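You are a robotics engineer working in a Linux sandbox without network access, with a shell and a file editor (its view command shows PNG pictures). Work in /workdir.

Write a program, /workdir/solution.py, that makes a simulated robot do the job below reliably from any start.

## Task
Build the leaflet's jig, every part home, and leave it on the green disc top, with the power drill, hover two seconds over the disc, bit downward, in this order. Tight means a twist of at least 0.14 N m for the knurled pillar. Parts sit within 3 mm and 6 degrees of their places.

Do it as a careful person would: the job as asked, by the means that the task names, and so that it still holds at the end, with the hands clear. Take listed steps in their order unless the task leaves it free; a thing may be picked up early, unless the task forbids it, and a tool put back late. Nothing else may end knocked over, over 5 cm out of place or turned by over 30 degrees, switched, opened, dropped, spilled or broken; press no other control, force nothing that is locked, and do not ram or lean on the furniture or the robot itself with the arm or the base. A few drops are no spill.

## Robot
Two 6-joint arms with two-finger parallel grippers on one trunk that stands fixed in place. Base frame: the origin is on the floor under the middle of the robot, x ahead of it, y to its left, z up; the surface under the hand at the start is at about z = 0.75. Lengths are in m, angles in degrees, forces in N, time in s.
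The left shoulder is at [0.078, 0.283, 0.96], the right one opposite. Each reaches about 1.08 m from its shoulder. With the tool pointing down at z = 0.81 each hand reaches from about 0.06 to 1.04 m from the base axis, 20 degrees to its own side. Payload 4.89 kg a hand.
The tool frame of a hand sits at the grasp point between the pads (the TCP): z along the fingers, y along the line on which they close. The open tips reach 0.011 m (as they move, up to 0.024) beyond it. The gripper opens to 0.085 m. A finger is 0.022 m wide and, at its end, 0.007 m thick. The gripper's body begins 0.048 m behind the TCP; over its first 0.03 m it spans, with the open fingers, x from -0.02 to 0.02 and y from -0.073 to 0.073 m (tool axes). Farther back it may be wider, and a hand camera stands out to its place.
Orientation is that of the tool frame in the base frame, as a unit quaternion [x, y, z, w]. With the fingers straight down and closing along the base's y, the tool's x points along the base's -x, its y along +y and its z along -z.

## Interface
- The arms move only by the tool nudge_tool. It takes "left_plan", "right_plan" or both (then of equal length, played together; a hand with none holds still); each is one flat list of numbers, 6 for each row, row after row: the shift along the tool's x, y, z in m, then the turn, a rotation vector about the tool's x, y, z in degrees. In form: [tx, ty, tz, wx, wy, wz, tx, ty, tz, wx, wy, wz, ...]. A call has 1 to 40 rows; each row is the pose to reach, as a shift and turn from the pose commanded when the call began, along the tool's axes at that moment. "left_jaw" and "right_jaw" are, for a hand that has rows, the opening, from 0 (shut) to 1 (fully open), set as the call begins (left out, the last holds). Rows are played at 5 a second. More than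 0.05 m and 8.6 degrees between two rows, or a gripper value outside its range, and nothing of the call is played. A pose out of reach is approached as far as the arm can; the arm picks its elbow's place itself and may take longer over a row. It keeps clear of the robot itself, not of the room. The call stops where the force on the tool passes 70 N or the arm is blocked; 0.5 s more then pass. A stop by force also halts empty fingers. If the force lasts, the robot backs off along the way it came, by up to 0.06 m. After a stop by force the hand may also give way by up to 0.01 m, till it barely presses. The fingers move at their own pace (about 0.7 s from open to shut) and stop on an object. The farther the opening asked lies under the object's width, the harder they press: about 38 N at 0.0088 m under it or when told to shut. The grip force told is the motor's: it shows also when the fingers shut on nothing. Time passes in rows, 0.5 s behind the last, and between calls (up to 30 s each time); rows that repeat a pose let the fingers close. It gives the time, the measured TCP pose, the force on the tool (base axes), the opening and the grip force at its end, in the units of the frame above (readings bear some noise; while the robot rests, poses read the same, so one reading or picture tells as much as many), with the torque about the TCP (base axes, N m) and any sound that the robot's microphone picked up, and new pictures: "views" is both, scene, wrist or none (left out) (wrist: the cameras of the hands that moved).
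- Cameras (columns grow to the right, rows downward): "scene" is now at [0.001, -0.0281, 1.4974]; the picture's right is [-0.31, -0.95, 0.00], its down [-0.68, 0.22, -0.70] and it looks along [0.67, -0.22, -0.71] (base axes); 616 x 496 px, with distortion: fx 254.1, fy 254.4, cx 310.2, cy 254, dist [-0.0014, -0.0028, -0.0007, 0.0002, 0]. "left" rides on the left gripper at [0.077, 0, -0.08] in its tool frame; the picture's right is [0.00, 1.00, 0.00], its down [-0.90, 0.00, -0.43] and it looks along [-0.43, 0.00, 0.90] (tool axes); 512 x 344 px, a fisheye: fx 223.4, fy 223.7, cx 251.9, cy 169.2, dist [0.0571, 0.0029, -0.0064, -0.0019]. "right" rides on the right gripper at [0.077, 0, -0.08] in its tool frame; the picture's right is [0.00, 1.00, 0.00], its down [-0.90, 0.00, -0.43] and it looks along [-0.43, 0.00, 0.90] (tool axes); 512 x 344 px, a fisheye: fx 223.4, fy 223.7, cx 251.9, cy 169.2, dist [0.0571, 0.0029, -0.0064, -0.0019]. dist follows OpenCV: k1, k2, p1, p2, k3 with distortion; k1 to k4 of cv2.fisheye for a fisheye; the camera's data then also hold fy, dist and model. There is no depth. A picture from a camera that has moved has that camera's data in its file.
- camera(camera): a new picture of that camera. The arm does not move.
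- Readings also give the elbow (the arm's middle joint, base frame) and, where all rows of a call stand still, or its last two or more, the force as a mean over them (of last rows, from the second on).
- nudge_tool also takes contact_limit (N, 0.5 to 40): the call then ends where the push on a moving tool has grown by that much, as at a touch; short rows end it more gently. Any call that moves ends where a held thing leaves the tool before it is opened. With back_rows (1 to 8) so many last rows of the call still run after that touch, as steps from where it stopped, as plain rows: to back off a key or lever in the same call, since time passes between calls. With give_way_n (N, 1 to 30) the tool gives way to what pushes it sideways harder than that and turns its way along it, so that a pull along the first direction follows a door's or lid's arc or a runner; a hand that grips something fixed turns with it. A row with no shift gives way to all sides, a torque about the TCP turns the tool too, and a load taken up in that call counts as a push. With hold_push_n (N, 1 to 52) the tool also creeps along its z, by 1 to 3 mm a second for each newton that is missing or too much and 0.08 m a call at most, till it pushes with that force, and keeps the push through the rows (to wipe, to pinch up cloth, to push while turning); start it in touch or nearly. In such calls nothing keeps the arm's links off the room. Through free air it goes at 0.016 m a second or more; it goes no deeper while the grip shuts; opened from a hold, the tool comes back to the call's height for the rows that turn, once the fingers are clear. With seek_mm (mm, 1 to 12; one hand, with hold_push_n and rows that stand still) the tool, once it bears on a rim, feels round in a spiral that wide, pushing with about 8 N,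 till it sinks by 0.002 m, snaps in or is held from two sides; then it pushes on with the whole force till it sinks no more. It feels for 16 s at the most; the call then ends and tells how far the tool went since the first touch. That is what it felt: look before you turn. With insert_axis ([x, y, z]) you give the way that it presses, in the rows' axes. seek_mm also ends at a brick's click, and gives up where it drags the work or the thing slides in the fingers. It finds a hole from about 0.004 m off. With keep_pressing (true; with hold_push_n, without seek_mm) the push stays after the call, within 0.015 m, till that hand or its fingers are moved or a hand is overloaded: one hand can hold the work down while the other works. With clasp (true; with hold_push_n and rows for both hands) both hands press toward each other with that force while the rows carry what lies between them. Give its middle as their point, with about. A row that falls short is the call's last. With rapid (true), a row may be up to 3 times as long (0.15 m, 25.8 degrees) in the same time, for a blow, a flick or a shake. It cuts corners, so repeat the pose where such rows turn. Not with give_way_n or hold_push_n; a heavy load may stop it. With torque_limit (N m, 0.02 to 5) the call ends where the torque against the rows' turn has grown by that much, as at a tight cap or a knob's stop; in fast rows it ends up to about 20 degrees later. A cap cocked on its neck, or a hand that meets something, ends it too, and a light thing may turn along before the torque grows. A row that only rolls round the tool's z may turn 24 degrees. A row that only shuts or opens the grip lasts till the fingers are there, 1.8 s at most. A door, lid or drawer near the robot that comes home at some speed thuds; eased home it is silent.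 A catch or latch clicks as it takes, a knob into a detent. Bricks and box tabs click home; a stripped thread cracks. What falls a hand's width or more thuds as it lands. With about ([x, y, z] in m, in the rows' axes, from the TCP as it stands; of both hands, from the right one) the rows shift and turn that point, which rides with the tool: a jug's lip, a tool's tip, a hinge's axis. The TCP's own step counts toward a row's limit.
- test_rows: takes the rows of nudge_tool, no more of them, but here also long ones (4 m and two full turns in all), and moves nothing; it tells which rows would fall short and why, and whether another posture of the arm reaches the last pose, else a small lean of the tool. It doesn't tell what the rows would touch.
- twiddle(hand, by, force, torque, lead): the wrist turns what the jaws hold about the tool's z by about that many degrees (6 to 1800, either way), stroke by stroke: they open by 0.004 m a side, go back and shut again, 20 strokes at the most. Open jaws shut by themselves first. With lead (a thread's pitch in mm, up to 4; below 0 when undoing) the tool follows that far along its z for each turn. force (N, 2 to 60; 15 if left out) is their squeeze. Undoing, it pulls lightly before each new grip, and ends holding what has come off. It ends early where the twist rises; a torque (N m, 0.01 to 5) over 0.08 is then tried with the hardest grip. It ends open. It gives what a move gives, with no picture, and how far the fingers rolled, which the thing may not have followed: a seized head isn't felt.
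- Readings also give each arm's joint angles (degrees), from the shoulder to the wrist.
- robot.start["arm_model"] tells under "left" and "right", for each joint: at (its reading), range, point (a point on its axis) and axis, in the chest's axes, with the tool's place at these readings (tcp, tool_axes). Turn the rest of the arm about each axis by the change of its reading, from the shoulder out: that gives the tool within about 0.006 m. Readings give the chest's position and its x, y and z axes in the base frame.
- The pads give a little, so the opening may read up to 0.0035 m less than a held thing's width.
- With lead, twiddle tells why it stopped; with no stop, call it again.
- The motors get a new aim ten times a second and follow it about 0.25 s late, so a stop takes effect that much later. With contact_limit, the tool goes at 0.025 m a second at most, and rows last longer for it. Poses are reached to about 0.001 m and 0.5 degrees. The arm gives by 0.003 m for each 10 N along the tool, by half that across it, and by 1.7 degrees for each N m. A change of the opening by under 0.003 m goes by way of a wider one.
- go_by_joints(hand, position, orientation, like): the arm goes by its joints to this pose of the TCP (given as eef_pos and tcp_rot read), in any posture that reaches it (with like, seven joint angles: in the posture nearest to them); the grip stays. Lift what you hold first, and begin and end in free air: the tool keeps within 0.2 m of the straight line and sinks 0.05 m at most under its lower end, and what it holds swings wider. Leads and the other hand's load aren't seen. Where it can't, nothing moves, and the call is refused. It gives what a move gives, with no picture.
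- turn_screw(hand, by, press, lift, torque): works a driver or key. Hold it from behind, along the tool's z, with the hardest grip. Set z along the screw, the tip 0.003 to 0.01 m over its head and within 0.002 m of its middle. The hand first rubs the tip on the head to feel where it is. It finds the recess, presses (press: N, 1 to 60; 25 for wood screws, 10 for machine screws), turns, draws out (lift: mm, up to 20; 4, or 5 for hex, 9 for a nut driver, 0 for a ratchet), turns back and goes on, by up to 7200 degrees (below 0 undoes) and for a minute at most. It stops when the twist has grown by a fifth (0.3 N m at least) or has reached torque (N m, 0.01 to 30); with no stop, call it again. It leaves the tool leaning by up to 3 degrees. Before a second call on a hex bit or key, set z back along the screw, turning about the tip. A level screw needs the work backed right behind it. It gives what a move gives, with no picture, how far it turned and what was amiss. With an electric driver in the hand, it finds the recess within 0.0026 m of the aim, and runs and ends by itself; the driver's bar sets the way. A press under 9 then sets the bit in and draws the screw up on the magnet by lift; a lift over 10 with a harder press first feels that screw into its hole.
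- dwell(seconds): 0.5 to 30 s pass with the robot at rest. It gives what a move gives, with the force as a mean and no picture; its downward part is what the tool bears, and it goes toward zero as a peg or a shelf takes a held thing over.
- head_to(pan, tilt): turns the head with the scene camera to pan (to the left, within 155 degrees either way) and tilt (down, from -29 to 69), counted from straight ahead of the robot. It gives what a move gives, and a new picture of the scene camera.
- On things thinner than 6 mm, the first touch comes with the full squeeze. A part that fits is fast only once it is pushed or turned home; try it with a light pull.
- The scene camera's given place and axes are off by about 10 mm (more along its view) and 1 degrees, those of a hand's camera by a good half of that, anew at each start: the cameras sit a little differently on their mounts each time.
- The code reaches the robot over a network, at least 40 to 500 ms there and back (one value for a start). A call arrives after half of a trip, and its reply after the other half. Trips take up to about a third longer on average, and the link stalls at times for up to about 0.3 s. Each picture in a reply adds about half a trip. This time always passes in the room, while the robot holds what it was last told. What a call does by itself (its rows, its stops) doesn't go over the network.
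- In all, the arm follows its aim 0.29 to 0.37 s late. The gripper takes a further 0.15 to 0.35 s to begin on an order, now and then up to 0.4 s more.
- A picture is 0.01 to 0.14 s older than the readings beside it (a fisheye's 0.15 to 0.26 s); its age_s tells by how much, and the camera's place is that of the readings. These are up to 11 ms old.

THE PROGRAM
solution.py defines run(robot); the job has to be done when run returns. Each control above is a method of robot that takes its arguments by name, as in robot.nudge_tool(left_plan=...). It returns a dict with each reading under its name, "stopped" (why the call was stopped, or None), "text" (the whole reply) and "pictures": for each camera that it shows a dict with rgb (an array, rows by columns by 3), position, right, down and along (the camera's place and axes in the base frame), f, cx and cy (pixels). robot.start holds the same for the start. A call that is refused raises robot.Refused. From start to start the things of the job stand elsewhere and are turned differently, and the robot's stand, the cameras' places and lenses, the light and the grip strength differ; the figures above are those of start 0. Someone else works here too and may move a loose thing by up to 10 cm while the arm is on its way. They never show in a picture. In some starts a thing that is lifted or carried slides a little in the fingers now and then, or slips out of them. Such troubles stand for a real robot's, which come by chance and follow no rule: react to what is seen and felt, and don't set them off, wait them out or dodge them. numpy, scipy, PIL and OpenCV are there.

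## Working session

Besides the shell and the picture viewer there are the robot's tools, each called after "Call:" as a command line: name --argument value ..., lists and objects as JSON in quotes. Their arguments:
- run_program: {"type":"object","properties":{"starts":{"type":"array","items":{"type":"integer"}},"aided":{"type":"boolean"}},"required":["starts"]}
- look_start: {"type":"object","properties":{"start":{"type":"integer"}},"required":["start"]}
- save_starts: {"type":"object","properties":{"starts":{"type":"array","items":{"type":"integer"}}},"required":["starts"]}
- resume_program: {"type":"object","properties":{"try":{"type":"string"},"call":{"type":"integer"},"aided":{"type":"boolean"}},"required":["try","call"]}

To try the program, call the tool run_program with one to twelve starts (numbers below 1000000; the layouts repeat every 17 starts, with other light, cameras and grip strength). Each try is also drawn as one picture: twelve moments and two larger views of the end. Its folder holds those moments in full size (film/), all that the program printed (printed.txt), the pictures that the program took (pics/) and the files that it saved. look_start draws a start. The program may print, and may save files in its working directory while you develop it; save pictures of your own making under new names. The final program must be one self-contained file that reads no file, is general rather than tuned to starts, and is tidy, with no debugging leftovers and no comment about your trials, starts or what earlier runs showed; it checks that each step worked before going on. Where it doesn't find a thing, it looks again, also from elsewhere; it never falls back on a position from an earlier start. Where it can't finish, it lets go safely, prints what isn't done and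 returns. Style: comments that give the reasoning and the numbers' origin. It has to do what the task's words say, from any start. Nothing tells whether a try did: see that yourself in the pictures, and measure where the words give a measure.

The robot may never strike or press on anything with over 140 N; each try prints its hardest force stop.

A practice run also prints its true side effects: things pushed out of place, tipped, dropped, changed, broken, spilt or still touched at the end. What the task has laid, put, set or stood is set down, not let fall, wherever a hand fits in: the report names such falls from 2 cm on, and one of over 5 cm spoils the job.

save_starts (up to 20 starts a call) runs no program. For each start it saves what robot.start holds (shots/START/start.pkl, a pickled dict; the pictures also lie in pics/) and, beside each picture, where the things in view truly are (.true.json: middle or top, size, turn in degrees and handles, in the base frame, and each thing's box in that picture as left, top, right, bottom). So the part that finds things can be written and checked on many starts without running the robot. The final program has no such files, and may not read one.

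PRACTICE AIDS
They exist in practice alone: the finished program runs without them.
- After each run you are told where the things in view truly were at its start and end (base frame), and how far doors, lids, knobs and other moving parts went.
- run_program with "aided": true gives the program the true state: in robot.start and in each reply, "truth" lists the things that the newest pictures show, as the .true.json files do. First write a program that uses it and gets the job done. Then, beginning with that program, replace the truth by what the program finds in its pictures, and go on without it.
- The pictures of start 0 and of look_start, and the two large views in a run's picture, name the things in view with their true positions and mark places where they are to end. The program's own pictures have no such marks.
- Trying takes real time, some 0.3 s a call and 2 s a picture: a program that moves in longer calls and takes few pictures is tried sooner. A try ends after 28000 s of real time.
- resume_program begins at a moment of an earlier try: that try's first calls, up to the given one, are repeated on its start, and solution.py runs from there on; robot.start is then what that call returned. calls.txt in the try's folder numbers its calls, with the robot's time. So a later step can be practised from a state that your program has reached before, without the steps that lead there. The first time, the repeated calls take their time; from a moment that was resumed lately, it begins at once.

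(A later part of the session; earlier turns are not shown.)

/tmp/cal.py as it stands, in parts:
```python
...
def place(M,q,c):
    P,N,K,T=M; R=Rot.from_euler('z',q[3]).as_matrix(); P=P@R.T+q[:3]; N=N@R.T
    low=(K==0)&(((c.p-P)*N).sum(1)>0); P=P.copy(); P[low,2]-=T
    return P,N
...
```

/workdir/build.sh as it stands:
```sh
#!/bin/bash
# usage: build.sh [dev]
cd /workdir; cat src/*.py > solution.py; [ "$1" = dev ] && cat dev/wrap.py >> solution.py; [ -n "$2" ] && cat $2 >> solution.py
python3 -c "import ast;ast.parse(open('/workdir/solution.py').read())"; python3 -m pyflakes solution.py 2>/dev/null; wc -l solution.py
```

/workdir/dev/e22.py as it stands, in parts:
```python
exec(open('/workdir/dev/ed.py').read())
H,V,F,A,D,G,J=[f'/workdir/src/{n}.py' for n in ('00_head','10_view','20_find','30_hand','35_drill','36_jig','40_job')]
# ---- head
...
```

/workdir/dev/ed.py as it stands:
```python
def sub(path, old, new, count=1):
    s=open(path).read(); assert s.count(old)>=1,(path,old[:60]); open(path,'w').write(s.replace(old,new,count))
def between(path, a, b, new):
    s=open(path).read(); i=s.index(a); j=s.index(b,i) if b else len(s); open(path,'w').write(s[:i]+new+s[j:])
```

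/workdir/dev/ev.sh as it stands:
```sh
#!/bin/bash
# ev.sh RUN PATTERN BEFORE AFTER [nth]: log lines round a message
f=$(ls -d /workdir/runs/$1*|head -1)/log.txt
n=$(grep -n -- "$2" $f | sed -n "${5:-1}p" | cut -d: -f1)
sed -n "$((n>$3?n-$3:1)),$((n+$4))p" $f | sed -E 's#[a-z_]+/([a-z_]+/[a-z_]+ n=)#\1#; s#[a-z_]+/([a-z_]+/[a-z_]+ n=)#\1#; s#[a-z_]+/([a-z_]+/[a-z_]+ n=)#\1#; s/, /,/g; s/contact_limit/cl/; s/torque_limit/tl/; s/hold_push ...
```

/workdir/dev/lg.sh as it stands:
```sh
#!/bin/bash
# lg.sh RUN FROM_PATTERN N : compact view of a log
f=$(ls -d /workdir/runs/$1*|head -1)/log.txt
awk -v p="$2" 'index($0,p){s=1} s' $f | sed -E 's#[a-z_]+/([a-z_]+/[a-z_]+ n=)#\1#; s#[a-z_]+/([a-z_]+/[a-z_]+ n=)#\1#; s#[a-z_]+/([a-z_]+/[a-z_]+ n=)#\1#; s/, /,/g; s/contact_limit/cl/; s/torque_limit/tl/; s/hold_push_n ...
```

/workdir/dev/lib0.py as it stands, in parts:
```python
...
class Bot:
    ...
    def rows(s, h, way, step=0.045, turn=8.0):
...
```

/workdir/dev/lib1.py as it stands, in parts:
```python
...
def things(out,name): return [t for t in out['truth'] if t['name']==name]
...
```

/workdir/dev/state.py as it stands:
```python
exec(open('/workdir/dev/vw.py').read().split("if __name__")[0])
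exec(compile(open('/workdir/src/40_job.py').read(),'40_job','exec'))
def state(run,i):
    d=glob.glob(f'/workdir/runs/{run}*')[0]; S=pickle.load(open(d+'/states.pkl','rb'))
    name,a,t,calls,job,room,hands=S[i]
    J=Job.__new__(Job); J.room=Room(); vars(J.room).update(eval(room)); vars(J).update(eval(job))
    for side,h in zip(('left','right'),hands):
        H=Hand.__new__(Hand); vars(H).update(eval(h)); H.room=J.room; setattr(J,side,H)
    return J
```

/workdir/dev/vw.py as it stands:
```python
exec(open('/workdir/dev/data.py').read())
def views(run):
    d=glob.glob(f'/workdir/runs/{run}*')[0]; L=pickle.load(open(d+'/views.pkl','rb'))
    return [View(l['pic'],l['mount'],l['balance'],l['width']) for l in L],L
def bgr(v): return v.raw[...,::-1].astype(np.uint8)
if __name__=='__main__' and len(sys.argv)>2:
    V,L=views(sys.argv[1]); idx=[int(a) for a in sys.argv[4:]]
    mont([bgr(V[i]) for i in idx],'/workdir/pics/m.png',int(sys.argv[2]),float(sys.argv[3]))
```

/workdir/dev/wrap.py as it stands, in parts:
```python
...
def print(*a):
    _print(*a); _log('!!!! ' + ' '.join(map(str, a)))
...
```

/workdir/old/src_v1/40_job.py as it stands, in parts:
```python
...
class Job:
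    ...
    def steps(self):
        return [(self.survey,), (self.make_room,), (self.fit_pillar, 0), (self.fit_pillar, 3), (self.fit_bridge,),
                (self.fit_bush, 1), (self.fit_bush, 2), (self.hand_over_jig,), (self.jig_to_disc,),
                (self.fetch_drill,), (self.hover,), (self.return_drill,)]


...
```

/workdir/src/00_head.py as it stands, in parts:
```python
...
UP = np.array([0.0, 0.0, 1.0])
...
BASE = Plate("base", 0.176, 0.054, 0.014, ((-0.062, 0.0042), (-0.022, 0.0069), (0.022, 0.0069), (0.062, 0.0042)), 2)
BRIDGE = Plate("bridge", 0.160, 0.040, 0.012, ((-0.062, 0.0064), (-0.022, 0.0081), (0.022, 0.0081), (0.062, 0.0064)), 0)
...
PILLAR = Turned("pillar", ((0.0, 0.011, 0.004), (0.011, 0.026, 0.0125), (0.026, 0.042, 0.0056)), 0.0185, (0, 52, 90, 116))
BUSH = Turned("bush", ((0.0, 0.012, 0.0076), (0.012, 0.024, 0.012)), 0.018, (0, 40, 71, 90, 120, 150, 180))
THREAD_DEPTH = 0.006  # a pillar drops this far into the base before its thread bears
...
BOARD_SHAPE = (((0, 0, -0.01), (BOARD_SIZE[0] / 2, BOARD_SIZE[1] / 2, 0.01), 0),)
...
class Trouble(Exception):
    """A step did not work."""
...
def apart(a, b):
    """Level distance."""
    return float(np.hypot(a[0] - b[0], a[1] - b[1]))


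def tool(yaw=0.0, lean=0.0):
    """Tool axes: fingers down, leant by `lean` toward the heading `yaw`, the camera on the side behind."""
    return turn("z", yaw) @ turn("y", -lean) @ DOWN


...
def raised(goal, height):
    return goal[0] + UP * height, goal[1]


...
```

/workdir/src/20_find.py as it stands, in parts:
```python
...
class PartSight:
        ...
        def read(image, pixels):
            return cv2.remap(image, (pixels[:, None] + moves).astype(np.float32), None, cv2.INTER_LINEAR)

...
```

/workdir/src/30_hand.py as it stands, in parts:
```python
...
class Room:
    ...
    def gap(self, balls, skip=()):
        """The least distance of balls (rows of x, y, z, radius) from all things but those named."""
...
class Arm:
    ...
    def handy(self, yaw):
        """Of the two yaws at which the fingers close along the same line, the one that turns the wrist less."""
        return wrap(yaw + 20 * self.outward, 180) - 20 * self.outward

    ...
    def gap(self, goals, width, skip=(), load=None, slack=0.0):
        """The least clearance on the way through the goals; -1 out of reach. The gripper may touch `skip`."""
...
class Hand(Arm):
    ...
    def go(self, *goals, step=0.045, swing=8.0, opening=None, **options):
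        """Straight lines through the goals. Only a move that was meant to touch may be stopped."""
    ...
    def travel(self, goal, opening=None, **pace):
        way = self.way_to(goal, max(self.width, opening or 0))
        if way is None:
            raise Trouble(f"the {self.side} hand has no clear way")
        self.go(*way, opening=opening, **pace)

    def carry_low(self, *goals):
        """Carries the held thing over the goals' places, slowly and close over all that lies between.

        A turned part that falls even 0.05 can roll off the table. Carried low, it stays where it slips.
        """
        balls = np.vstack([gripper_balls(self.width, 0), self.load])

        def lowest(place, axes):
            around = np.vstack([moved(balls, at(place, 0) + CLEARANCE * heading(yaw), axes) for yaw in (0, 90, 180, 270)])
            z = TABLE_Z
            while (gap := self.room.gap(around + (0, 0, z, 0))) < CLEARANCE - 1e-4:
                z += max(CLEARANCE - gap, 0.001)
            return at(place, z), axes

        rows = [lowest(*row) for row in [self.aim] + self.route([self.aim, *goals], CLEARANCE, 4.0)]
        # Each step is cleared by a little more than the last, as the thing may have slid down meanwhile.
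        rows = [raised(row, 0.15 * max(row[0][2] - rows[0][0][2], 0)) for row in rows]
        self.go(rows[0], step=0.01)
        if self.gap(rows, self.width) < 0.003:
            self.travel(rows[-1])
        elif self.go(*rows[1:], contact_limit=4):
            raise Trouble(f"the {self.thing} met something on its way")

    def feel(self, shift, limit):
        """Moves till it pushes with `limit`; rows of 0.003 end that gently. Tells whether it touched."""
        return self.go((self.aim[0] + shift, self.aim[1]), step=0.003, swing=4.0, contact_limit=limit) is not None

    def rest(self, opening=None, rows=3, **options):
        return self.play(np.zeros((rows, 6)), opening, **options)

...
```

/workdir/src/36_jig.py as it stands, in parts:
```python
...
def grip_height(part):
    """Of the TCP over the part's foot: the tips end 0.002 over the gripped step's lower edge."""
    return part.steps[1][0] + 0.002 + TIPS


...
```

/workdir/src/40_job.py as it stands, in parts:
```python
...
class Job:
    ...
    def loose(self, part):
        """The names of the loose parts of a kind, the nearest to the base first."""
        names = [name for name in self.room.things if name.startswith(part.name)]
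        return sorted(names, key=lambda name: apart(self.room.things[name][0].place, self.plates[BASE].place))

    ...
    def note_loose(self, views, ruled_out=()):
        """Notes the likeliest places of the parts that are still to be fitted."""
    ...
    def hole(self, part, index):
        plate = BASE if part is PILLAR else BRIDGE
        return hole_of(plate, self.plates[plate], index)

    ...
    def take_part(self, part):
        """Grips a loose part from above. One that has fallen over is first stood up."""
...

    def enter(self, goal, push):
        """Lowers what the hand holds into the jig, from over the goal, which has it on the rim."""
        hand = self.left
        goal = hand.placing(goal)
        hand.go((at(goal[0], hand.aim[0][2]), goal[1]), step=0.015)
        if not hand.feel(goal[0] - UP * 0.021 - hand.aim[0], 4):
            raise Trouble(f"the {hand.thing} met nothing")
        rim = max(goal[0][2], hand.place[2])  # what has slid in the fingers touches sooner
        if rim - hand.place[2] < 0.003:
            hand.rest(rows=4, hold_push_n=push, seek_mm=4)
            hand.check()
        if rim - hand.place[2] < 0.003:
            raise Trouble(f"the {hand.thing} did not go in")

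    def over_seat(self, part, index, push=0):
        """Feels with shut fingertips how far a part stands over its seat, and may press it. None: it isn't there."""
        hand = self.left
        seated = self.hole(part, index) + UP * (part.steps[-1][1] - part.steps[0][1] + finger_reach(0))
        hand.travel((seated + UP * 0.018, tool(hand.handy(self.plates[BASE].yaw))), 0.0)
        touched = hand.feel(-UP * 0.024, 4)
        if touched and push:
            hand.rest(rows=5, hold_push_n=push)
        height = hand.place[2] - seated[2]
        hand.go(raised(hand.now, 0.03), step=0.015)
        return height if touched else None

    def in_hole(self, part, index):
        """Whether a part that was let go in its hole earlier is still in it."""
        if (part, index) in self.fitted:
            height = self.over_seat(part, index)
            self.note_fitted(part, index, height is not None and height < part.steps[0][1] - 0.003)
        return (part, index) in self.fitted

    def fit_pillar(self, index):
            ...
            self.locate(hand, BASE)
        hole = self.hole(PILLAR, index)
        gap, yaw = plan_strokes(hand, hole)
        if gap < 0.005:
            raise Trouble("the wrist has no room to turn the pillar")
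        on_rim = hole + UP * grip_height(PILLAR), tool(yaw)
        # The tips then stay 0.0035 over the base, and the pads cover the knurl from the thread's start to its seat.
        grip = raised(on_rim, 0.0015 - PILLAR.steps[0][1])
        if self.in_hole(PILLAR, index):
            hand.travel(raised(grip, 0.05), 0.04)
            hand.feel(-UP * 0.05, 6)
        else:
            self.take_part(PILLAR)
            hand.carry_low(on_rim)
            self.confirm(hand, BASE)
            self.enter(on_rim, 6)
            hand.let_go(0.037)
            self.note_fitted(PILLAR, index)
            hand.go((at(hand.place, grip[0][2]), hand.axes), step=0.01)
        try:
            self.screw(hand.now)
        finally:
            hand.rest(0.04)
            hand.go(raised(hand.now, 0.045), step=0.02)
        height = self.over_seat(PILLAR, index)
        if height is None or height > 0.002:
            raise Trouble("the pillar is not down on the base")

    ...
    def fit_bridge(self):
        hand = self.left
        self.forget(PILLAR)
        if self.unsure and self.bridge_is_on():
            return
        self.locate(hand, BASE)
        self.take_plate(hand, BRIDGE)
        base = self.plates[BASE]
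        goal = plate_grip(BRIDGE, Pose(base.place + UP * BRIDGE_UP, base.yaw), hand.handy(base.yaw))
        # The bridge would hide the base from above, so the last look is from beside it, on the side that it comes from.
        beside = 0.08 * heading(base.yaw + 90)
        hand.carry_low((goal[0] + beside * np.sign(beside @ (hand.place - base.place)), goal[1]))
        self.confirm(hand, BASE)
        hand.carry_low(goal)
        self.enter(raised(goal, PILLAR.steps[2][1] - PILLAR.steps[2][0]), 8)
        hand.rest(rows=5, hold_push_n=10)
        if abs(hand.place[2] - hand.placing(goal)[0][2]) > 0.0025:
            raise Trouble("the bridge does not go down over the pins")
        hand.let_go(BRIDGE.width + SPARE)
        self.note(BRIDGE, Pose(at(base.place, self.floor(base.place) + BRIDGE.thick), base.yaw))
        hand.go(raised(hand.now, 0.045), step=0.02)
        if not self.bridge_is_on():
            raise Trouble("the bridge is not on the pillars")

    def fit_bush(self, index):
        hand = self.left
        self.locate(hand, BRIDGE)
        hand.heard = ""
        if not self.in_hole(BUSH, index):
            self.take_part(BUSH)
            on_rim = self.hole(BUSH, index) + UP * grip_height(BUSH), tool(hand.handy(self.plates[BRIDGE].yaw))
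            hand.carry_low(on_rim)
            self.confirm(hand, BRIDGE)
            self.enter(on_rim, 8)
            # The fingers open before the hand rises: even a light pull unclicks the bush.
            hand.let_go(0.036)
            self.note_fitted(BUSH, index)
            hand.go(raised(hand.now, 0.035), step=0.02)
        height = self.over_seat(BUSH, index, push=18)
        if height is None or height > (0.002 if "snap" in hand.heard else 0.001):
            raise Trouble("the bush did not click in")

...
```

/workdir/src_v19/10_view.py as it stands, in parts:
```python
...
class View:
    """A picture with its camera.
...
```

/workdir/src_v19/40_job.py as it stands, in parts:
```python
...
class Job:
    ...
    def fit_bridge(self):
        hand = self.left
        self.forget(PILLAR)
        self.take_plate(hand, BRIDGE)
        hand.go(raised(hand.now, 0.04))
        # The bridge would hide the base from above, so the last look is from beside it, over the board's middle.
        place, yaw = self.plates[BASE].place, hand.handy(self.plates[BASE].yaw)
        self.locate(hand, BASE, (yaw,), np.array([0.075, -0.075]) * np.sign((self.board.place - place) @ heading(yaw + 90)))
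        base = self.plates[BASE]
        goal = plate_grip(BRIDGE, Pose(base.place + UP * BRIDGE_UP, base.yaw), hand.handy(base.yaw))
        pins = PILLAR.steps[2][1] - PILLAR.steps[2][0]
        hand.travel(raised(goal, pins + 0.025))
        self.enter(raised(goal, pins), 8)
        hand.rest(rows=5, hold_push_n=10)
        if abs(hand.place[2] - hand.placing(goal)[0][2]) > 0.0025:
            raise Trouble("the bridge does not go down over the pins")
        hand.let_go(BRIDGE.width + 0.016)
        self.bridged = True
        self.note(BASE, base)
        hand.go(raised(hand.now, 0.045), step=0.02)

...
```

```bash
cd /workdir; cat > dev/e23.py <<'E'
exec(open('/workdir/dev/ed.py').read())
H,V,F,A,D,G,J=[f'/workdir/src/{n}.py' for n in ('00_head','10_view','20_find','30_hand','35_drill','36_jig','40_job')]
between(A,"        self.go(rows[0], step=0.01)\n","    def feel(",'''        if max(place[2] for place, _ in rows) > self.place[2] + 0.1 or self.gap(rows, self.width) < 0.003:
            self.go(raised(self.aim, 0.025), step=0.01)  # something tall is in the way
            self.travel(raised(goals[-1], 0.025))
            return
        self.go(rows[0], step=0.01)
        if self.go(*rows[1:], contact_limit=4):
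            raise Trouble(f"the {self.thing} met something on its way")

''')
sub(J,"def enter(self, goal, push):","def enter(self, goal, depth, push):")
sub(J,"goal[0] - UP * 0.021 - hand.aim[0]","goal[0] - UP * (depth + 0.005) - hand.aim[0]")
sub(J,"self.enter(on_rim, 6)","self.enter(on_rim, THREAD_DEPTH, 6)")
sub(J,"self.enter(on_rim, 8)\n","self.enter(on_rim, BUSH.steps[0][1], 8)\n            hand.rest(rows=5, hold_push_n=14)\n")
sub(J,"        self.enter(raised(goal, PILLAR.steps[2][1] - PILLAR.steps[2][0]), 8)\n","        pins = PILLAR.steps[2][1] - PILLAR.steps[2][0]\n        self.enter(raised(goal, pins), pins, 8)\n")
sub(J,"def over_seat(self, part, index, push=0):","def over_seat(self, part, index, axes, push=0):")
sub(J,"(seated + UP * 0.018, tool(hand.handy(self.plates[BASE].yaw)))","(seated + UP * 0.018, axes)")
sub(J,"def in_hole(self, part, index):","def in_hole(self, part, index, axes):")
sub(J,"            height = self.over_seat(part, index)\n","            height = self.over_seat(part, index, axes)\n")
sub(J,"self.in_hole(PILLAR, index)","self.in_hole(PILLAR, index, grip[1])")
sub(J,"self.over_seat(PILLAR, index)","self.over_seat(PILLAR, index, grip[1])")
sub(J,'''        hand.heard = ""
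        if not self.in_hole(BUSH, index):
            self.take_part(BUSH)
            on_rim = self.hole(BUSH, index) + UP * grip_height(BUSH), tool(hand.handy(self.plates[BRIDGE].yaw))
''','''        on_rim = self.hole(BUSH, index) + UP * grip_height(BUSH), tool(hand.handy(self.plates[BRIDGE].yaw))
        hand.heard = ""
        if not self.in_hole(BUSH, index, on_rim[1]):
            self.take_part(BUSH)
''')
sub(J,"self.over_seat(BUSH, index, push=18)","self.over_seat(BUSH, index, on_rim[1], push=18)")
E
python3 dev/e23.py && ./build.sh dev
cat > dev/q2.py <<'E'
# spot_parts on the survey views with the height map; carry_low plans
exec(open('/workdir/dev/state.py').read())
import os
for d in sorted(glob.glob('/workdir/runs/01[789]*')):
    run=os.path.basename(d)
    try: J=state(run,1)
    except Exception as e: print(run,e); continue
    V,L=views(run+'/'[:0]) if False else views(run)
    idx=[i for i,l in enumerate(L) if 'overview' in l['who'] and 'survey' in l['who']][:3]
    vs=[View(L[i]['pic'],J.left.mount,J.left.balance,L[i]['width']) for i in idx]
    T={}
    for i in idx:
        for t in L[i]['truth'] or []:
            if t['name'] in('knurled pillar','drill bush'): T[tuple(t['centre'])]=t['name']
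    J.room.things['board']=J.board,BOARD_SHAPE
    t0=time.time(); J.note_loose(vs)
    out=[]
    for p in (PILLAR,BUSH):
        for n in J.loose(p):
            pl=J.room.things[n][0].place
            out.append(round(1000*min(apart(pl,c) for c,k in T.items() if p.name in k)))
    print(run,out,round(time.time()-t0,1))
E
sed -i 's#glob.glob(f./workdir/runs/{run}\*.)\[0\]#sorted(glob.glob(f"/workdir/runs/{run}*"))[0]#' dev/vw.py dev/state.py; sed -i 's#ls -d /workdir/runs/$1\*|head -1#ls -d /workdir/runs/$1*|sort|head -1#' dev/lg.sh dev/ev.sh; OMP_NUM_THREADS=1 python3 dev/q2.py
```

```text
1818 solution.py
017_start0 [1, 3, 1, 0] 2.0
017_start1 [2, 7, 2, 2] 1.7
017_start4 [3, 12, 1, 0] 1.8
017_start5 [2, 7, 2, 2] 1.9
018_start0 [1, 4, 2, 1] 1.9
018_start1 [2, 5, 3, 2] 2.0
018_start4 [3, 12, 2, 1] 1.6
018_start5 [1, 6, 2, 1] 1.6
019_start24 [3, 8, 2, 2] 1.6
019_start25 [1, 3, 2, 2] 1.7
019_start31 [2, 1, 1, 2] 1.5
019_start36 [4, 1, 2, 3] 1.3
019_start38 [4, 5, 5, 1] 2.0
019_start5 [1, 7, 2, 2] 1.7
```

Call:
run_program --starts '[5,25,31,38]' --aided true

```text
start 5: the program ran to its end; ended at 652 s after 303 calls; force stops 0; side effects: none; picture: runs/020_start5/film.png
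truly, at the start (base frame, m): green disc top top [0.878, -0.462, 0.997], turned 2.0 degrees; jig base middle [0.865, 0.21, 0.777], turned -90.0 degrees; jig bridge middle [0.782, 0.21, 0.776], turned -90.0 degrees; knurled pillar middle [0.596, 0.313, 0.771], turned 152.0 degrees; drill bush middle [0.636, 0.18, 0.762], turned -162.0 degrees; knurled pillar middle [0.705, 0.245, 0.78], turned 0.0 degrees; drill bush middle [0.71, 0.033, 0.762], turned 155.0 degrees; power drill middle [1.03, -0.005, 0.888], turned 148.0 degrees; round green disc middle [0.878, -0.462, 0.888], turned 2.0 degrees
truly, at the end (base frame, m): green disc top top [0.878, -0.462, 0.997], turned 2.0 degrees; jig base middle [0.863, 0.253, 0.777], turned -92.0 degrees; jig bridge middle [0.782, 0.21, 0.776], turned -90.0 degrees; knurled pillar middle [0.706, 0.268, 0.791], turned 168.0 degrees; drill bush middle [0.636, 0.18, 0.762], turned -162.0 degrees; knurled pillar middle [0.866, 0.315, 0.794], turned 37.0 degrees; drill bush middle [0.71, 0.033, 0.762], turned 155.0 degrees; power drill middle [1.03, -0.005, 0.888], turned 148.0 degrees; round green disc middle [0.878, -0.462, 0.888], turned 2.0 degrees
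truly, parts that move: drill chuck turns from 0 (shut) to 360 (open) degrees: 0 at the start, 0 to 0 on the way, 0 at the end; drill torque collar turns from 0 (shut) to 240 (open) degrees: 240 at the start, 240 to 240 on the way, 240 at the end; drill speed switch slides from 0 (shut) to 12 (open) mm: 0 at the start, 0 to 0 on the way, 0 at the end; drill trigger slides from 0 (shut) to 9 (open) mm: -0 at the start, -0 to -0 on the way, -0 at the end; battery release button turns from 0 (shut) to 12 (open) degrees: -0 at the start, -0 to -0 on the way, -0 at the end; drill direction switch slides from -5 (shut) to 5 (open) mm: 5 at the start, 5 to 5 on the way, 5 at the end
fit pillar: the base is no longer where it was
fit pillar: the pillar 1 slipped out of the fingers
fit pillar: the base is no longer where it was
fit pillar: the base is no longer where it was
fit pillar: the base is no longer where it was
fit pillar: the base is no longer where it was
fit pillar: the base is no longer where it was
fit pillar: the base is no longer where it was
Not done: fit pillar, fit bridge, fit bush, fit bush, jig to disc, hover drill

start 25: the program ran to its end; ended at 805 s after 338 calls; force stops 0; side effects: none; picture: runs/020_start25/film.png
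truly, at the start (base frame, m): green disc top top [0.836, -0.462, 0.997], turned 0.0 degrees; jig base middle [0.815, 0.16, 0.777], turned -90.0 degrees; jig bridge middle [0.732, 0.16, 0.776], turned -90.0 degrees; knurled pillar middle [0.655, 0.255, 0.78], turned 0.0 degrees; drill bush middle [0.543, 0.099, 0.762], turned 2.0 degrees; knurled pillar middle [0.552, 0.145, 0.771], turned -159.0 degrees; drill bush middle [0.578, -0.082, 0.762], turned 64.0 degrees; power drill middle [1.02, -0.025, 0.888], turned 150.0 degrees; round green disc middle [0.836, -0.462, 0.888], turned 0.0 degrees
truly, at the end (base frame, m): green disc top top [0.836, -0.462, 0.997], turned 0.0 degrees; jig base middle [0.844, -0.542, 1.004], turned -2.0 degrees; jig bridge middle [0.844, -0.542, 1.032], turned -3.0 degrees; knurled pillar middle [0.782, -0.539, 1.022], turned 127.0 degrees; drill bush middle [0.822, -0.541, 1.038], turned 0.0 degrees; drill bush middle [0.866, -0.543, 1.038], turned 65.0 degrees; power drill middle [1.021, -0.027, 0.888], turned 149.0 degrees; round green disc middle [0.836, -0.462, 0.888], turned 0.0 degrees
truly, parts that move: drill chuck turns from 0 (shut) to 360 (open) degrees: 0 at the start, 0 to 0 on the way, -0 at the end; drill torque collar turns from 0 (shut) to 240 (open) degrees: 240 at the start, 240 to 240 on the way, 240 at the end; drill speed switch slides from 0 (shut) to 12 (open) mm: 0 at the start, 0 to 0 on the way, 0 at the end; drill trigger slides from 0 (shut) to 9 (open) mm: -0 at the start, -0 to -0 on the way, -0 at the end; battery release button turns from 0 (shut) to 12 (open) degrees: -0 at the start, -0 to -0 on the way, -0 at the end; drill direction switch slides from -5 (shut) to 5 (open) mm: 5 at the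 start, 5 to 5 on the way, 5 at the end
fit bridge: there is no room to grip the bridge
fit bridge: the bridge slipped out of the fingers

start 31: the program ran to its end; ended at 761 s after 350 calls; force stops 0; side effects: power drill on the floor; power drill/cap on the floor; picture: runs/020_start31/film.png
truly, at the start (base frame, m): green disc top top [0.831, -0.414, 0.997], turned 0.0 degrees; jig base middle [0.815, 0.26, 0.777], turned -90.0 degrees; jig bridge middle [0.732, 0.26, 0.776], turned -90.0 degrees; knurled pillar middle [0.655, 0.355, 0.78], turned 0.0 degrees; drill bush middle [0.573, 0.27, 0.762], turned 156.0 degrees; knurled pillar middle [0.655, 0.295, 0.78], turned 0.0 degrees; drill bush middle [0.581, 0.127, 0.762], turned 143.0 degrees; power drill middle [0.856, 0.017, 0.888], turned 147.0 degrees; round green disc middle [0.832, -0.414, 0.888], turned 0.0 degrees
truly, at the end (base frame, m): green disc top top [0.831, -0.414, 0.997], turned 0.0 degrees; jig base middle [0.842, -0.494, 1.004], turned 1.0 degrees; jig bridge middle [0.842, -0.494, 1.032], turned 1.0 degrees; drill bush middle [0.82, -0.494, 1.038], turned 159.0 degrees; knurled pillar middle [0.78, -0.495, 1.022], turned -170.0 degrees; drill bush middle [0.864, -0.493, 1.038], turned 159.0 degrees; power drill middle [0.563, -0.191, 0.134], turned 167.0 degrees; round green disc middle [0.832, -0.414, 0.888], turned 0.0 degrees
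truly, parts that move: drill chuck turns from 0 (shut) to 360 (open) degrees: 0 at the start, 0 to 0 on the way, 0 at the end; drill torque collar turns from 0 (shut) to 240 (open) degrees: 240 at the start, 240 to 240 on the way, 240 at the end; drill speed switch slides from 0 (shut) to 12 (open) mm: 0 at the start, 0 to 0 on the way, 0 at the end; drill trigger slides from 0 (shut) to 9 (open) mm: -0 at the start, -0 to -0 on the way, -0 at the end; battery release button turns from 0 (shut) to 12 (open) degrees: -0 at the start, -0 to -0 on the way, -0 at the end; drill direction switch slides from -5 (shut) to 5 (open) mm: 5 at the start, 5 to 5 on the way, 5 at the end
return drill: the drill is not in sight
return drill: the drill is not in sight
return drill: the drill is not in sight
return drill: the drill is not in sight
return drill: the drill is not in sight
return drill: the drill is not in sight
return drill: the drill is not in sight
return drill: the drill is not in sight
Not done: return drill

start 38: the program ran to its end; ended at 800 s after 385 calls; force stops 0; side effects: none; picture: runs/020_start38/film.png
truly, at the start (base frame, m): green disc top top [0.811, -0.526, 0.997], turned -2.0 degrees; jig base middle [0.815, 0.11, 0.777], turned -90.0 degrees; jig bridge middle [0.732, 0.11, 0.776], turned -90.0 degrees; knurled pillar middle [0.616, -0.095, 0.771], turned -62.0 degrees; drill bush middle [0.585, 0.076, 0.762], turned -20.0 degrees; knurled pillar middle [0.536, 0.203, 0.771], turned 114.0 degrees; drill bush middle [0.655, 0.015, 0.77], turned 0.0 degrees; power drill middle [0.968, -0.051, 0.888], turned 165.0 degrees; round green disc middle [0.812, -0.526, 0.888], turned -2.0 degrees
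truly, at the end (base frame, m): green disc top top [0.811, -0.526, 0.997], turned -2.0 degrees; jig base middle [0.814, -0.626, 1.004], turned 172.0 degrees; jig bridge middle [0.813, -0.625, 1.032], turned 172.0 degrees; knurled pillar middle [0.752, -0.617, 1.022], turned -144.0 degrees; drill bush middle [0.792, -0.622, 1.038], turned 150.0 degrees; drill bush middle [0.835, -0.629, 1.038], turned 171.0 degrees; power drill middle [0.967, -0.056, 0.888], turned 164.0 degrees; round green disc middle [0.812, -0.526, 0.888], turned -2.0 degrees
truly, parts that move: drill chuck turns from 0 (shut) to 360 (open) degrees: 0 at the start, 0 to 0 on the way, 0 at the end; drill torque collar turns from 0 (shut) to 240 (open) degrees: 240 at the start, 240 to 240 on the way, 240 at the end; drill speed switch slides from 0 (shut) to 12 (open) mm: 0 at the start, 0 to 0 on the way, 0 at the end; drill trigger slides from 0 (shut) to 9 (open) mm: -0 at the start, -0 to -0 on the way, -0 at the end; battery release button turns from 0 (shut) to 12 (open) degrees: -0 at the start, -0 to -0 on the way, -0 at the end; drill direction switch slides from -5 (shut) to 5 (open) mm: 5 at the start, 5 to 5 on the way, 5 at the end
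fit bridge: there is no room to grip the bridge
hover drill: the drill is not in sight
hover drill: the drill is not in sight
hover drill: the drill is not in sight
hover drill: the drill is not in sight
hover drill: the drill is not in sight
hover drill: the drill is not in sight
hover drill: the drill is not in sight
hover drill: the drill is not in sight
Not done: hover drill
```

```bash
cd /workdir; W=190 dev/ev.sh 020_start5 'no longer' 14 5 1; echo ...; W=190 dev/ev.sh 020_start5 'no longer' 9 5 3; echo; W=190 dev/ev.sh 020_start5 'slipped' 6 3
```

```text
view 23
fit_part [0.5955,0.315,0.7685] tilt 0 az 0 [0.38,0.1] 
231.7 l travel/go n=7 0.046 p=[0.5957,0.315,0.8365] yaw=0.3 lean=0.3 F=[0.1,-0.3,0.5] T=[-0.01,0.0,0.03] w=0.0462 g=0.0 
view 24
score approach_part 0.29
233.0 l approach_part/go n=2  p=[0.5954,0.3142,0.8163] yaw=0.2 lean=0.3 F=[-0.2,-0.2,-0.3] T=[0.01,0.01,0.01] w=0.0456 g=0.1 
235.9 l feel/go n=11 {'cl': 6} p=[0.5962,0.3148,0.787] yaw=0.2 lean=0.3 F=[-0.9,-0.2,-1.0] T=[0.02,-0.01,0.01] w=0.0456 g=0.0 
237.7 l grasp/rest n=3 0.016 p=[0.5962,0.3149,0.787] yaw=0.2 lean=0.4 F=[-0.1,0.3,0.1] T=[0.02,0.02,-0.03] w=0.0255 g=27.5 
239.1 l carry_low/go n=2  p=[0.5963,0.3149,0.7938] yaw=0.2 lean=0.3 F=[0.6,0.1,-0.4] T=[0.01,0.0,0.02] w=0.0255 g=27.6 
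246.7 l carry_low/go n=20 {'cl': 4} p=[0.7394,0.2494,0.8251] yaw=16.2 lean=0.3 F=[0.3,0.7,-0.6] T=[0.03,0.01,-0.03] w=0.0255 g=26.9 
253.1 l carry_low/go n=18 {'cl': 4} p=[0.86,0.1929,0.834] yaw=30.1 lean=0.1 F=[0.2,0.4,-0.3] T=[0.01,0.0,-0.01] w=0.0255 g=27.0 
view 25
TRUE knurled pillar [0.86,0.193,0.818] yaw -179.0 tilt 2
match_plate [0.8651,0.214,0.784] -92.2 [0.1,0.14,0.0]
!!!! fit pillar: the base is no longer where it was
257.8 l put_back/go n=18  p=[0.7245,0.2554,0.8274] yaw=14.9 lean=0.3 F=[-0.4,-0.1,-0.4] T=[0.02,0.02,0.04] w=0.0255 g=27.3 
262.2 l put_back/go n=18  p=[0.6027,0.3111,0.8038] yaw=1.0 lean=0.4 F=[0.0,-0.2,-1.0] T=[-0.06,0.01,0.01] w=0.0248 g=27.4 
263.3 l set_down/go n=2  p=[0.5959,0.3143,0.8044] yaw=0.1 lean=0.3 F=[0.5,-0.4,0.5] T=[-0.01,-0.01,0.01] w=0.0248 g=27.3 
265.5 l feel/go n=11 {'cl': 3} p=[0.5964,0.3152,0.787] yaw=0.1 lean=0.3 F=[-0.1,0.2,0.6] T=[-0.01,-0.03,0.03] w=0.0248 g=26.8 ["row 8: touch
267.2 l let_go/rest n=3 0.046 p=[0.5964,0.3151,0.787] yaw=0.1 lean=0.3 F=[0.2,-0.1,0.2] T=[0.01,0.03,-0.02] w=0.0457 g=0.0 
...
402.4 l feel/go n=12 {'cl': 6} p=[0.7062,0.2643,0.8071] yaw=0.1 lean=0.3 F=[-0.3,-0.2,-0.9] T=[0.03,-0.02,-0.03] w=0.0456 g=0.2 
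404.4 l grasp/rest n=3 0.016 p=[0.7062,0.2643,0.8072] yaw=0.1 lean=0.3 F=[0.0,-0.0,0.2] T=[-0.01,0.02,0.0] w=0.025 g=27.1 
405.8 l carry_low/go n=2  p=[0.7062,0.2641,0.8144] yaw=0.1 lean=0.3 F=[-0.6,0.4,-0.7] T=[0.01,0.04,0.01] w=0.025 g=27.3 
412.9 l carry_low/go n=20 {'cl': 4} p=[0.8466,0.1985,0.8309] yaw=27.2 lean=0.3 F=[-0.3,-0.2,-0.1] T=[-0.01,0.0,-0.01] w=0.025 g=27.0 
414.5 l carry_low/go n=3 {'cl': 4} p=[0.8609,0.1933,0.8313] yaw=29.8 lean=0.3 F=[0.1,0.3,-0.8] T=[0.02,-0.02,0.04] w=0.025 g=26.7 
view 51
TRUE knurled pillar [0.861,0.193,0.815] yaw -171.0 tilt 0
TRUE knurled pillar [0.866,0.315,0.794] yaw 37.0 tilt 0
match_plate [0.8653,0.215,0.784] -92.1 [0.09,0.16,0.0]
!!!! fit pillar: the base is no longer where it was
419.9 l put_back/go n=21  p=[0.713,0.2614,0.8249] yaw=1.3 lean=0.2 F=[-0.2,0.3,-0.2] T=[0.01,-0.01,-0.02] w=0.025 g=26.7 
421.0 l set_down/go n=2  p=[0.7061,0.2644,0.8244] yaw=0.2 lean=0.2 F=[0.6,-0.3,-0.8] T=[0.01,-0.01,0.0] w=0.025 g=27.6 
423.3 l feel/go n=11 {'cl': 3} p=[0.7066,0.2645,0.8073] yaw=0.2 lean=0.2 F=[-0.7,0.2,1.6] T=[-0.01,0.03,0.03] w=0.025 g=27.0 ["row 8: touch
425.2 l let_go/rest n=3 0.046 p=[0.7066,0.2645,0.8073] yaw=0.2 lean=0.2 F=[-0.1,-0.2,0.1] T=[0.02,0.0,0.02] w=0.046 g=0.0 
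426.7 l withdraw/go n=4  p=[0.7058,0.2636,0.8464] yaw=0.2 lean=0.2 F=[0.8,-0.1,0.1] T=[0.0,0.0,0.02] w=0.046 g=0.1 

301.3 l feel/go n=11 {'cl': 6} p=[0.5957,0.3162,0.7867] yaw=0.1 lean=0.2 F=[0.6,0.1,-0.2] T=[-0.01,0.01,-0.02] w=0.0457 g=0.0 
303.8 l grasp/rest n=3 0.016 p=[0.5957,0.3162,0.7868] yaw=0.1 lean=0.2 F=[0.0,0.1,-0.1] T=[-0.02,0.01,-0.02] w=0.0248 g=33.3 
305.4 l carry_low/go n=2  p=[0.5956,0.3162,0.7943] yaw=0.1 lean=0.2 F=[0.0,0.8,-1.2] T=[-0.01,0.01,-0.01] w=0.0248 g=33.8 
311.8 l carry_low/go n=20 {'cl': 4} p=[0.7077,0.2631,0.8194] yaw=12.6 lean=0.1 F=[1.5,-1.4,2.6] T=[-0.01,-0.07,0.03] w=0.0117 g=0.7 ["row 17: touch
313.7 l check/rest n=3  p=[0.7077,0.2637,0.8189] yaw=13.3 lean=0.1 F=[-0.5,-1.2,4.4] T=[-0.05,0.04,-0.02] w=0.0157 g=0.0 
316.1 l let_go/rest n=3 0.046 p=[0.7076,0.2637,0.8189] yaw=13.3 lean=0.0 F=[0.1,-0.1,0.2] T=[-0.02,0.0,-0.03] w=0.0455 g=0.0 
!!!! fit pillar: the pillar 1 slipped out of the fingers
319.8 l travel/go n=14  p=[0.7825,0.1662,0.8681] yaw=-89.6 lean=0.2 F=[0.3,0.8,0.8] T=[-0.01,0.0,-0.03] w=0.0455 g=0.1 
view 34
TRUE knurled pillar [0.706,0.263,0.791] yaw 159.0 tilt 0
```

```bash
cd /workdir; W=200 dev/ev.sh 020_start31 '==== hover' 0 75 | grep -v 'spot_drill None\|^view\|HOVER drill [tdbs][^o]'
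```

```text
==== hover_drill () t=540.9
544.3 r travel/go n=11  p=[0.4224,-0.5196,1.1992] yaw=0.1 lean=0.3 F=[0.2,0.1,0.5] T=[0.04,0.04,-0.02] w=0.0697 g=0.1 
547.8 l travel/go n=12  p=[0.7607,0.263,1.0159] yaw=0.2 lean=0.1 F=[0.4,-0.3,-0.4] T=[0.03,0.02,0.01] w=0.0696 g=0.1 
spot_board [0.7429,0.2621,0.77] 0.0 
551.2 l travel/go n=7  p=[0.746,0.0413,1.0739] yaw=-11.1 lean=20.0 F=[-0.3,0.9,-0.2] T=[0.0,-0.01,-0.05] w=0.0696 g=0.1 
553.8 l travel/go n=7  p=[0.7925,0.1103,1.0738] yaw=-55.2 lean=20.0 F=[-0.1,0.9,0.0] T=[-0.01,0.0,-0.03] w=0.0696 g=0.0 
spot_drill [0.8573,0.0182,0.75] 146.6 
556.0 l travel/go n=5 0.085 p=[0.8253,0.0384,1.0323] yaw=-33.1 lean=0.2 F=[-0.9,0.3,-0.2] T=[0.03,-0.04,0.01] w=0.0852 g=0.0 
shows_mark True 
557.9 l take_drill/go n=4  p=[0.8259,0.0384,0.99] yaw=-33.1 lean=0.2 F=[0.1,0.3,0.1] T=[0.02,0.02,-0.02] w=0.0852 g=0.2 
561.7 l feel/go n=15 {'cl': 6} p=[0.8262,0.0395,0.9508] yaw=-33.1 lean=0.2 F=[0.0,0.2,0.2] T=[0.0,-0.01,-0.03] w=0.0852 g=0.1 
563.7 l grasp/rest n=3 0.046 p=[0.8255,0.0383,0.9516] yaw=-33.2 lean=0.2 F=[-1.1,-1.6,0.8] T=[0.05,-0.05,0.0] w=0.0583 g=26.3 
566.1 l take_drill/go n=8  p=[0.8263,0.0393,0.9878] yaw=-33.1 lean=0.2 F=[0.4,-0.7,-16.7] T=[0.14,0.18,0.04] w=0.0583 g=26.2 
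567.6 l take_drill/rest n=3  p=[0.8265,0.0393,0.9879] yaw=-33.1 lean=0.1 F=[-0.1,-0.0,-17.0] T=[0.1,0.18,0.0] w=0.0583 g=25.7 
572.2 l carry_drill/go n=19  p=[0.682,0.3324,0.988] yaw=-48.7 lean=0.3 F=[0.0,0.0,-16.7] T=[0.15,0.11,-0.01] w=0.0583 g=26.3 
573.5 l set_down/go n=2  p=[0.6831,0.3313,0.9879] yaw=-48.7 lean=0.0 F=[-0.3,0.8,-17.2] T=[0.14,0.13,0.03] w=0.0583 g=25.8 
575.5 l feel/go n=11 {'cl': 16} p=[0.6853,0.3319,0.9805] yaw=-48.6 lean=0.7 F=[-0.8,-0.2,-13.3] T=[0.23,-0.09,0.03] w=0.0583 g=25.7 ["row 7: touch
577.4 l let_go/rest n=3 0.085 p=[0.6848,0.332,0.9808] yaw=-48.6 lean=0.3 F=[-0.2,-0.0,-2.1] T=[0.01,0.0,0.01] w=0.0851 g=0.1 
579.4 l carry_drill/go n=6  p=[0.6844,0.3317,1.0629] yaw=-48.6 lean=0.3 F=[1.1,0.3,-0.2] T=[-0.02,0.0,0.01] w=0.0851 g=0.0 
581.3 l travel/go n=5  p=[0.6098,0.3543,1.0941] yaw=-27.1 lean=19.5 F=[-0.9,0.5,1.0] T=[0.0,0.02,-0.03] w=0.0851 g=0.0 
TRUE power drill [0.708,0.303,0.908] yaw 131.0 tilt 180
TRUE drill battery [0.696,0.317,0.796] yaw 131.0 tilt 180
583.9 l travel/go n=7  p=[0.6739,0.4098,1.0931] yaw=-71.0 lean=19.6 F=[-1.0,0.0,0.8] T=[0.03,-0.01,-0.02] w=0.0851 g=0.1 
spot_drill [0.7098,0.304,0.77] 131.4 
587.2 l travel/go n=11  p=[0.4219,0.5195,1.2039] yaw=-0.0 lean=0.9 F=[0.4,-0.4,-0.3] T=[-0.02,0.0,0.04] w=0.0851 g=0.1 
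592.9 r travel/go n=21 0.085 p=[0.6564,0.257,0.9012] yaw=41.5 lean=68.2 F=[-0.2,0.1,0.7] T=[-0.01,0.03,-0.01] w=0.0852 g=0.1 
shows_mark True 
594.6 r take_drill/go n=3  p=[0.6846,0.2769,0.8879] yaw=41.5 lean=68.2 F=[-0.6,-1.0,-0.2] T=[-0.01,0.01,0.02] w=0.0852 g=0.1 
598.5 r feel/go n=15 {'cl': 6} p=[0.7136,0.3021,0.8736] yaw=41.5 lean=68.2 F=[-1.3,0.0,0.8] T=[0.01,0.01,-0.01] w=0.0852 g=0.2 
600.7 r grasp/rest n=3 0.036 p=[0.7139,0.3016,0.8736] yaw=41.5 lean=68.2 F=[0.7,-1.1,0.1] T=[-0.13,-0.14,0.03] w=0.0492 g=26.0 
602.7 r take_drill/go n=6  p=[0.7122,0.3009,0.8998] yaw=41.5 lean=68.0 F=[0.5,0.1,-16.3] T=[-0.35,-0.34,0.0] w=0.0488 g=25.7 
604.2 r take_drill/rest n=3  p=[0.7122,0.3009,0.8998] yaw=41.5 lean=68.0 F=[0.0,0.1,-17.0] T=[-0.3,-0.38,-0.02] w=0.0488 g=24.9 
612.5 r hover_drill/go n=32  p=[0.8483,-0.3902,1.3201] yaw=32.8 lean=83.2 F=[0.3,-0.7,-17.9] T=[-0.21,-0.17,0.01] w=0.044 g=19.9 
614.4 r hover_drill/go n=5  p=[0.879,-0.5021,1.3498] yaw=45.5 lean=89.8 F=[-0.3,1.4,-16.5] T=[-0.15,-0.13,0.03] w=0.044 g=20.3 
616.6 r hover_drill/go n=7  p=[0.879,-0.5006,1.2696] yaw=45.5 lean=89.8 F=[-0.5,-0.3,-17.3] T=[-0.13,-0.08,-0.02] w=0.044 g=20.2 
HOVER power drill [0.866,-0.478,1.271] yaw 99.0 tilt 100
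HOVER drill torque collar [0.841,-0.409,1.196] yaw None tilt None
HOVER drill chuck [0.84,-0.402,1.159] yaw None tilt None
HOVER power drill [0.866,-0.478,1.271] yaw 99.0 tilt 100
HOVER drill torque collar [0.841,-0.409,1.196] yaw None tilt None
HOVER drill chuck [0.84,-0.402,1.159] yaw None tilt None
625.3 r put_back/go n=18  p=[0.7923,-0.1911,1.2725] yaw=34.9 lean=74.0 F=[0.2,0.1,-17.0] T=[-0.3,-0.2,0.02] w=0.044 g=20.3 
630.7 r put_back/go n=18  p=[0.6824,0.268,1.0992] yaw=41.4 lean=68.1 F=[-0.3,0.7,-16.4] T=[-0.28,-0.3,-0.01] w=0.044 g=19.9 
633.0 r put_back/go n=7  p=[0.7116,0.2939,0.9277] yaw=41.4 lean=68.1 F=[0.4,-0.5,-16.5] T=[-0.31,-0.34,-0.01] w=0.044 g=20.7 
634.2 r set_down/go n=2  p=[0.7166,0.3007,0.9287] yaw=41.4 lean=68.1 F=[0.5,0.1,-17.1] T=[-0.3,-0.32,0.01] w=0.044 g=19.8 
638.3 r feel/go n=24 {'cl': 16} p=[0.7138,0.3015,0.8917] yaw=41.5 lean=68.3 F=[0.5,0.5,-9.1] T=[-0.24,-0.42,0.09] w=0.044 g=20.8 ["row 17: touch
640.8 r let_go/rest n=3 0.085 p=[0.7145,0.3022,0.889] yaw=41.4 lean=68.8 F=[0.0,0.1,-11.9] T=[-0.29,-0.59,0.0] w=0.084 g=0.1 
642.6 r hover_drill/go n=5  p=[0.6595,0.2564,0.9144] yaw=41.4 lean=69.0 F=[-0.1,-0.2,-17.0] T=[-0.38,-0.75,0.03] w=0.084 g=0.0 
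==== return_drill () t=642.6
648.8 r travel/go n=21  p=[0.4192,-0.5183,1.2014] yaw=-0.3 lean=0.1 F=[0.3,-0.7,-1.2] T=[-0.01,0.01,0.01] w=0.0849 g=0.0 ['heard: thud,thud']
651.3 l travel/go n=8  p=[0.6072,0.3543,1.0923] yaw=-26.4 lean=19.1 F=[0.2,-1.0,0.8] T=[0.02,0.02,0.03] w=0.0851 g=0.2 
TRUE power drill [0.563,-0.191,0.134] yaw 167.0 tilt 142
653.9 l travel/go n=7  p=[0.6718,0.41,1.0924] yaw=-70.7 lean=19.5 F=[-0.1,-0.4,0.1] T=[0.0,-0.02,-0.02] w=0.0851 g=0.0 
```

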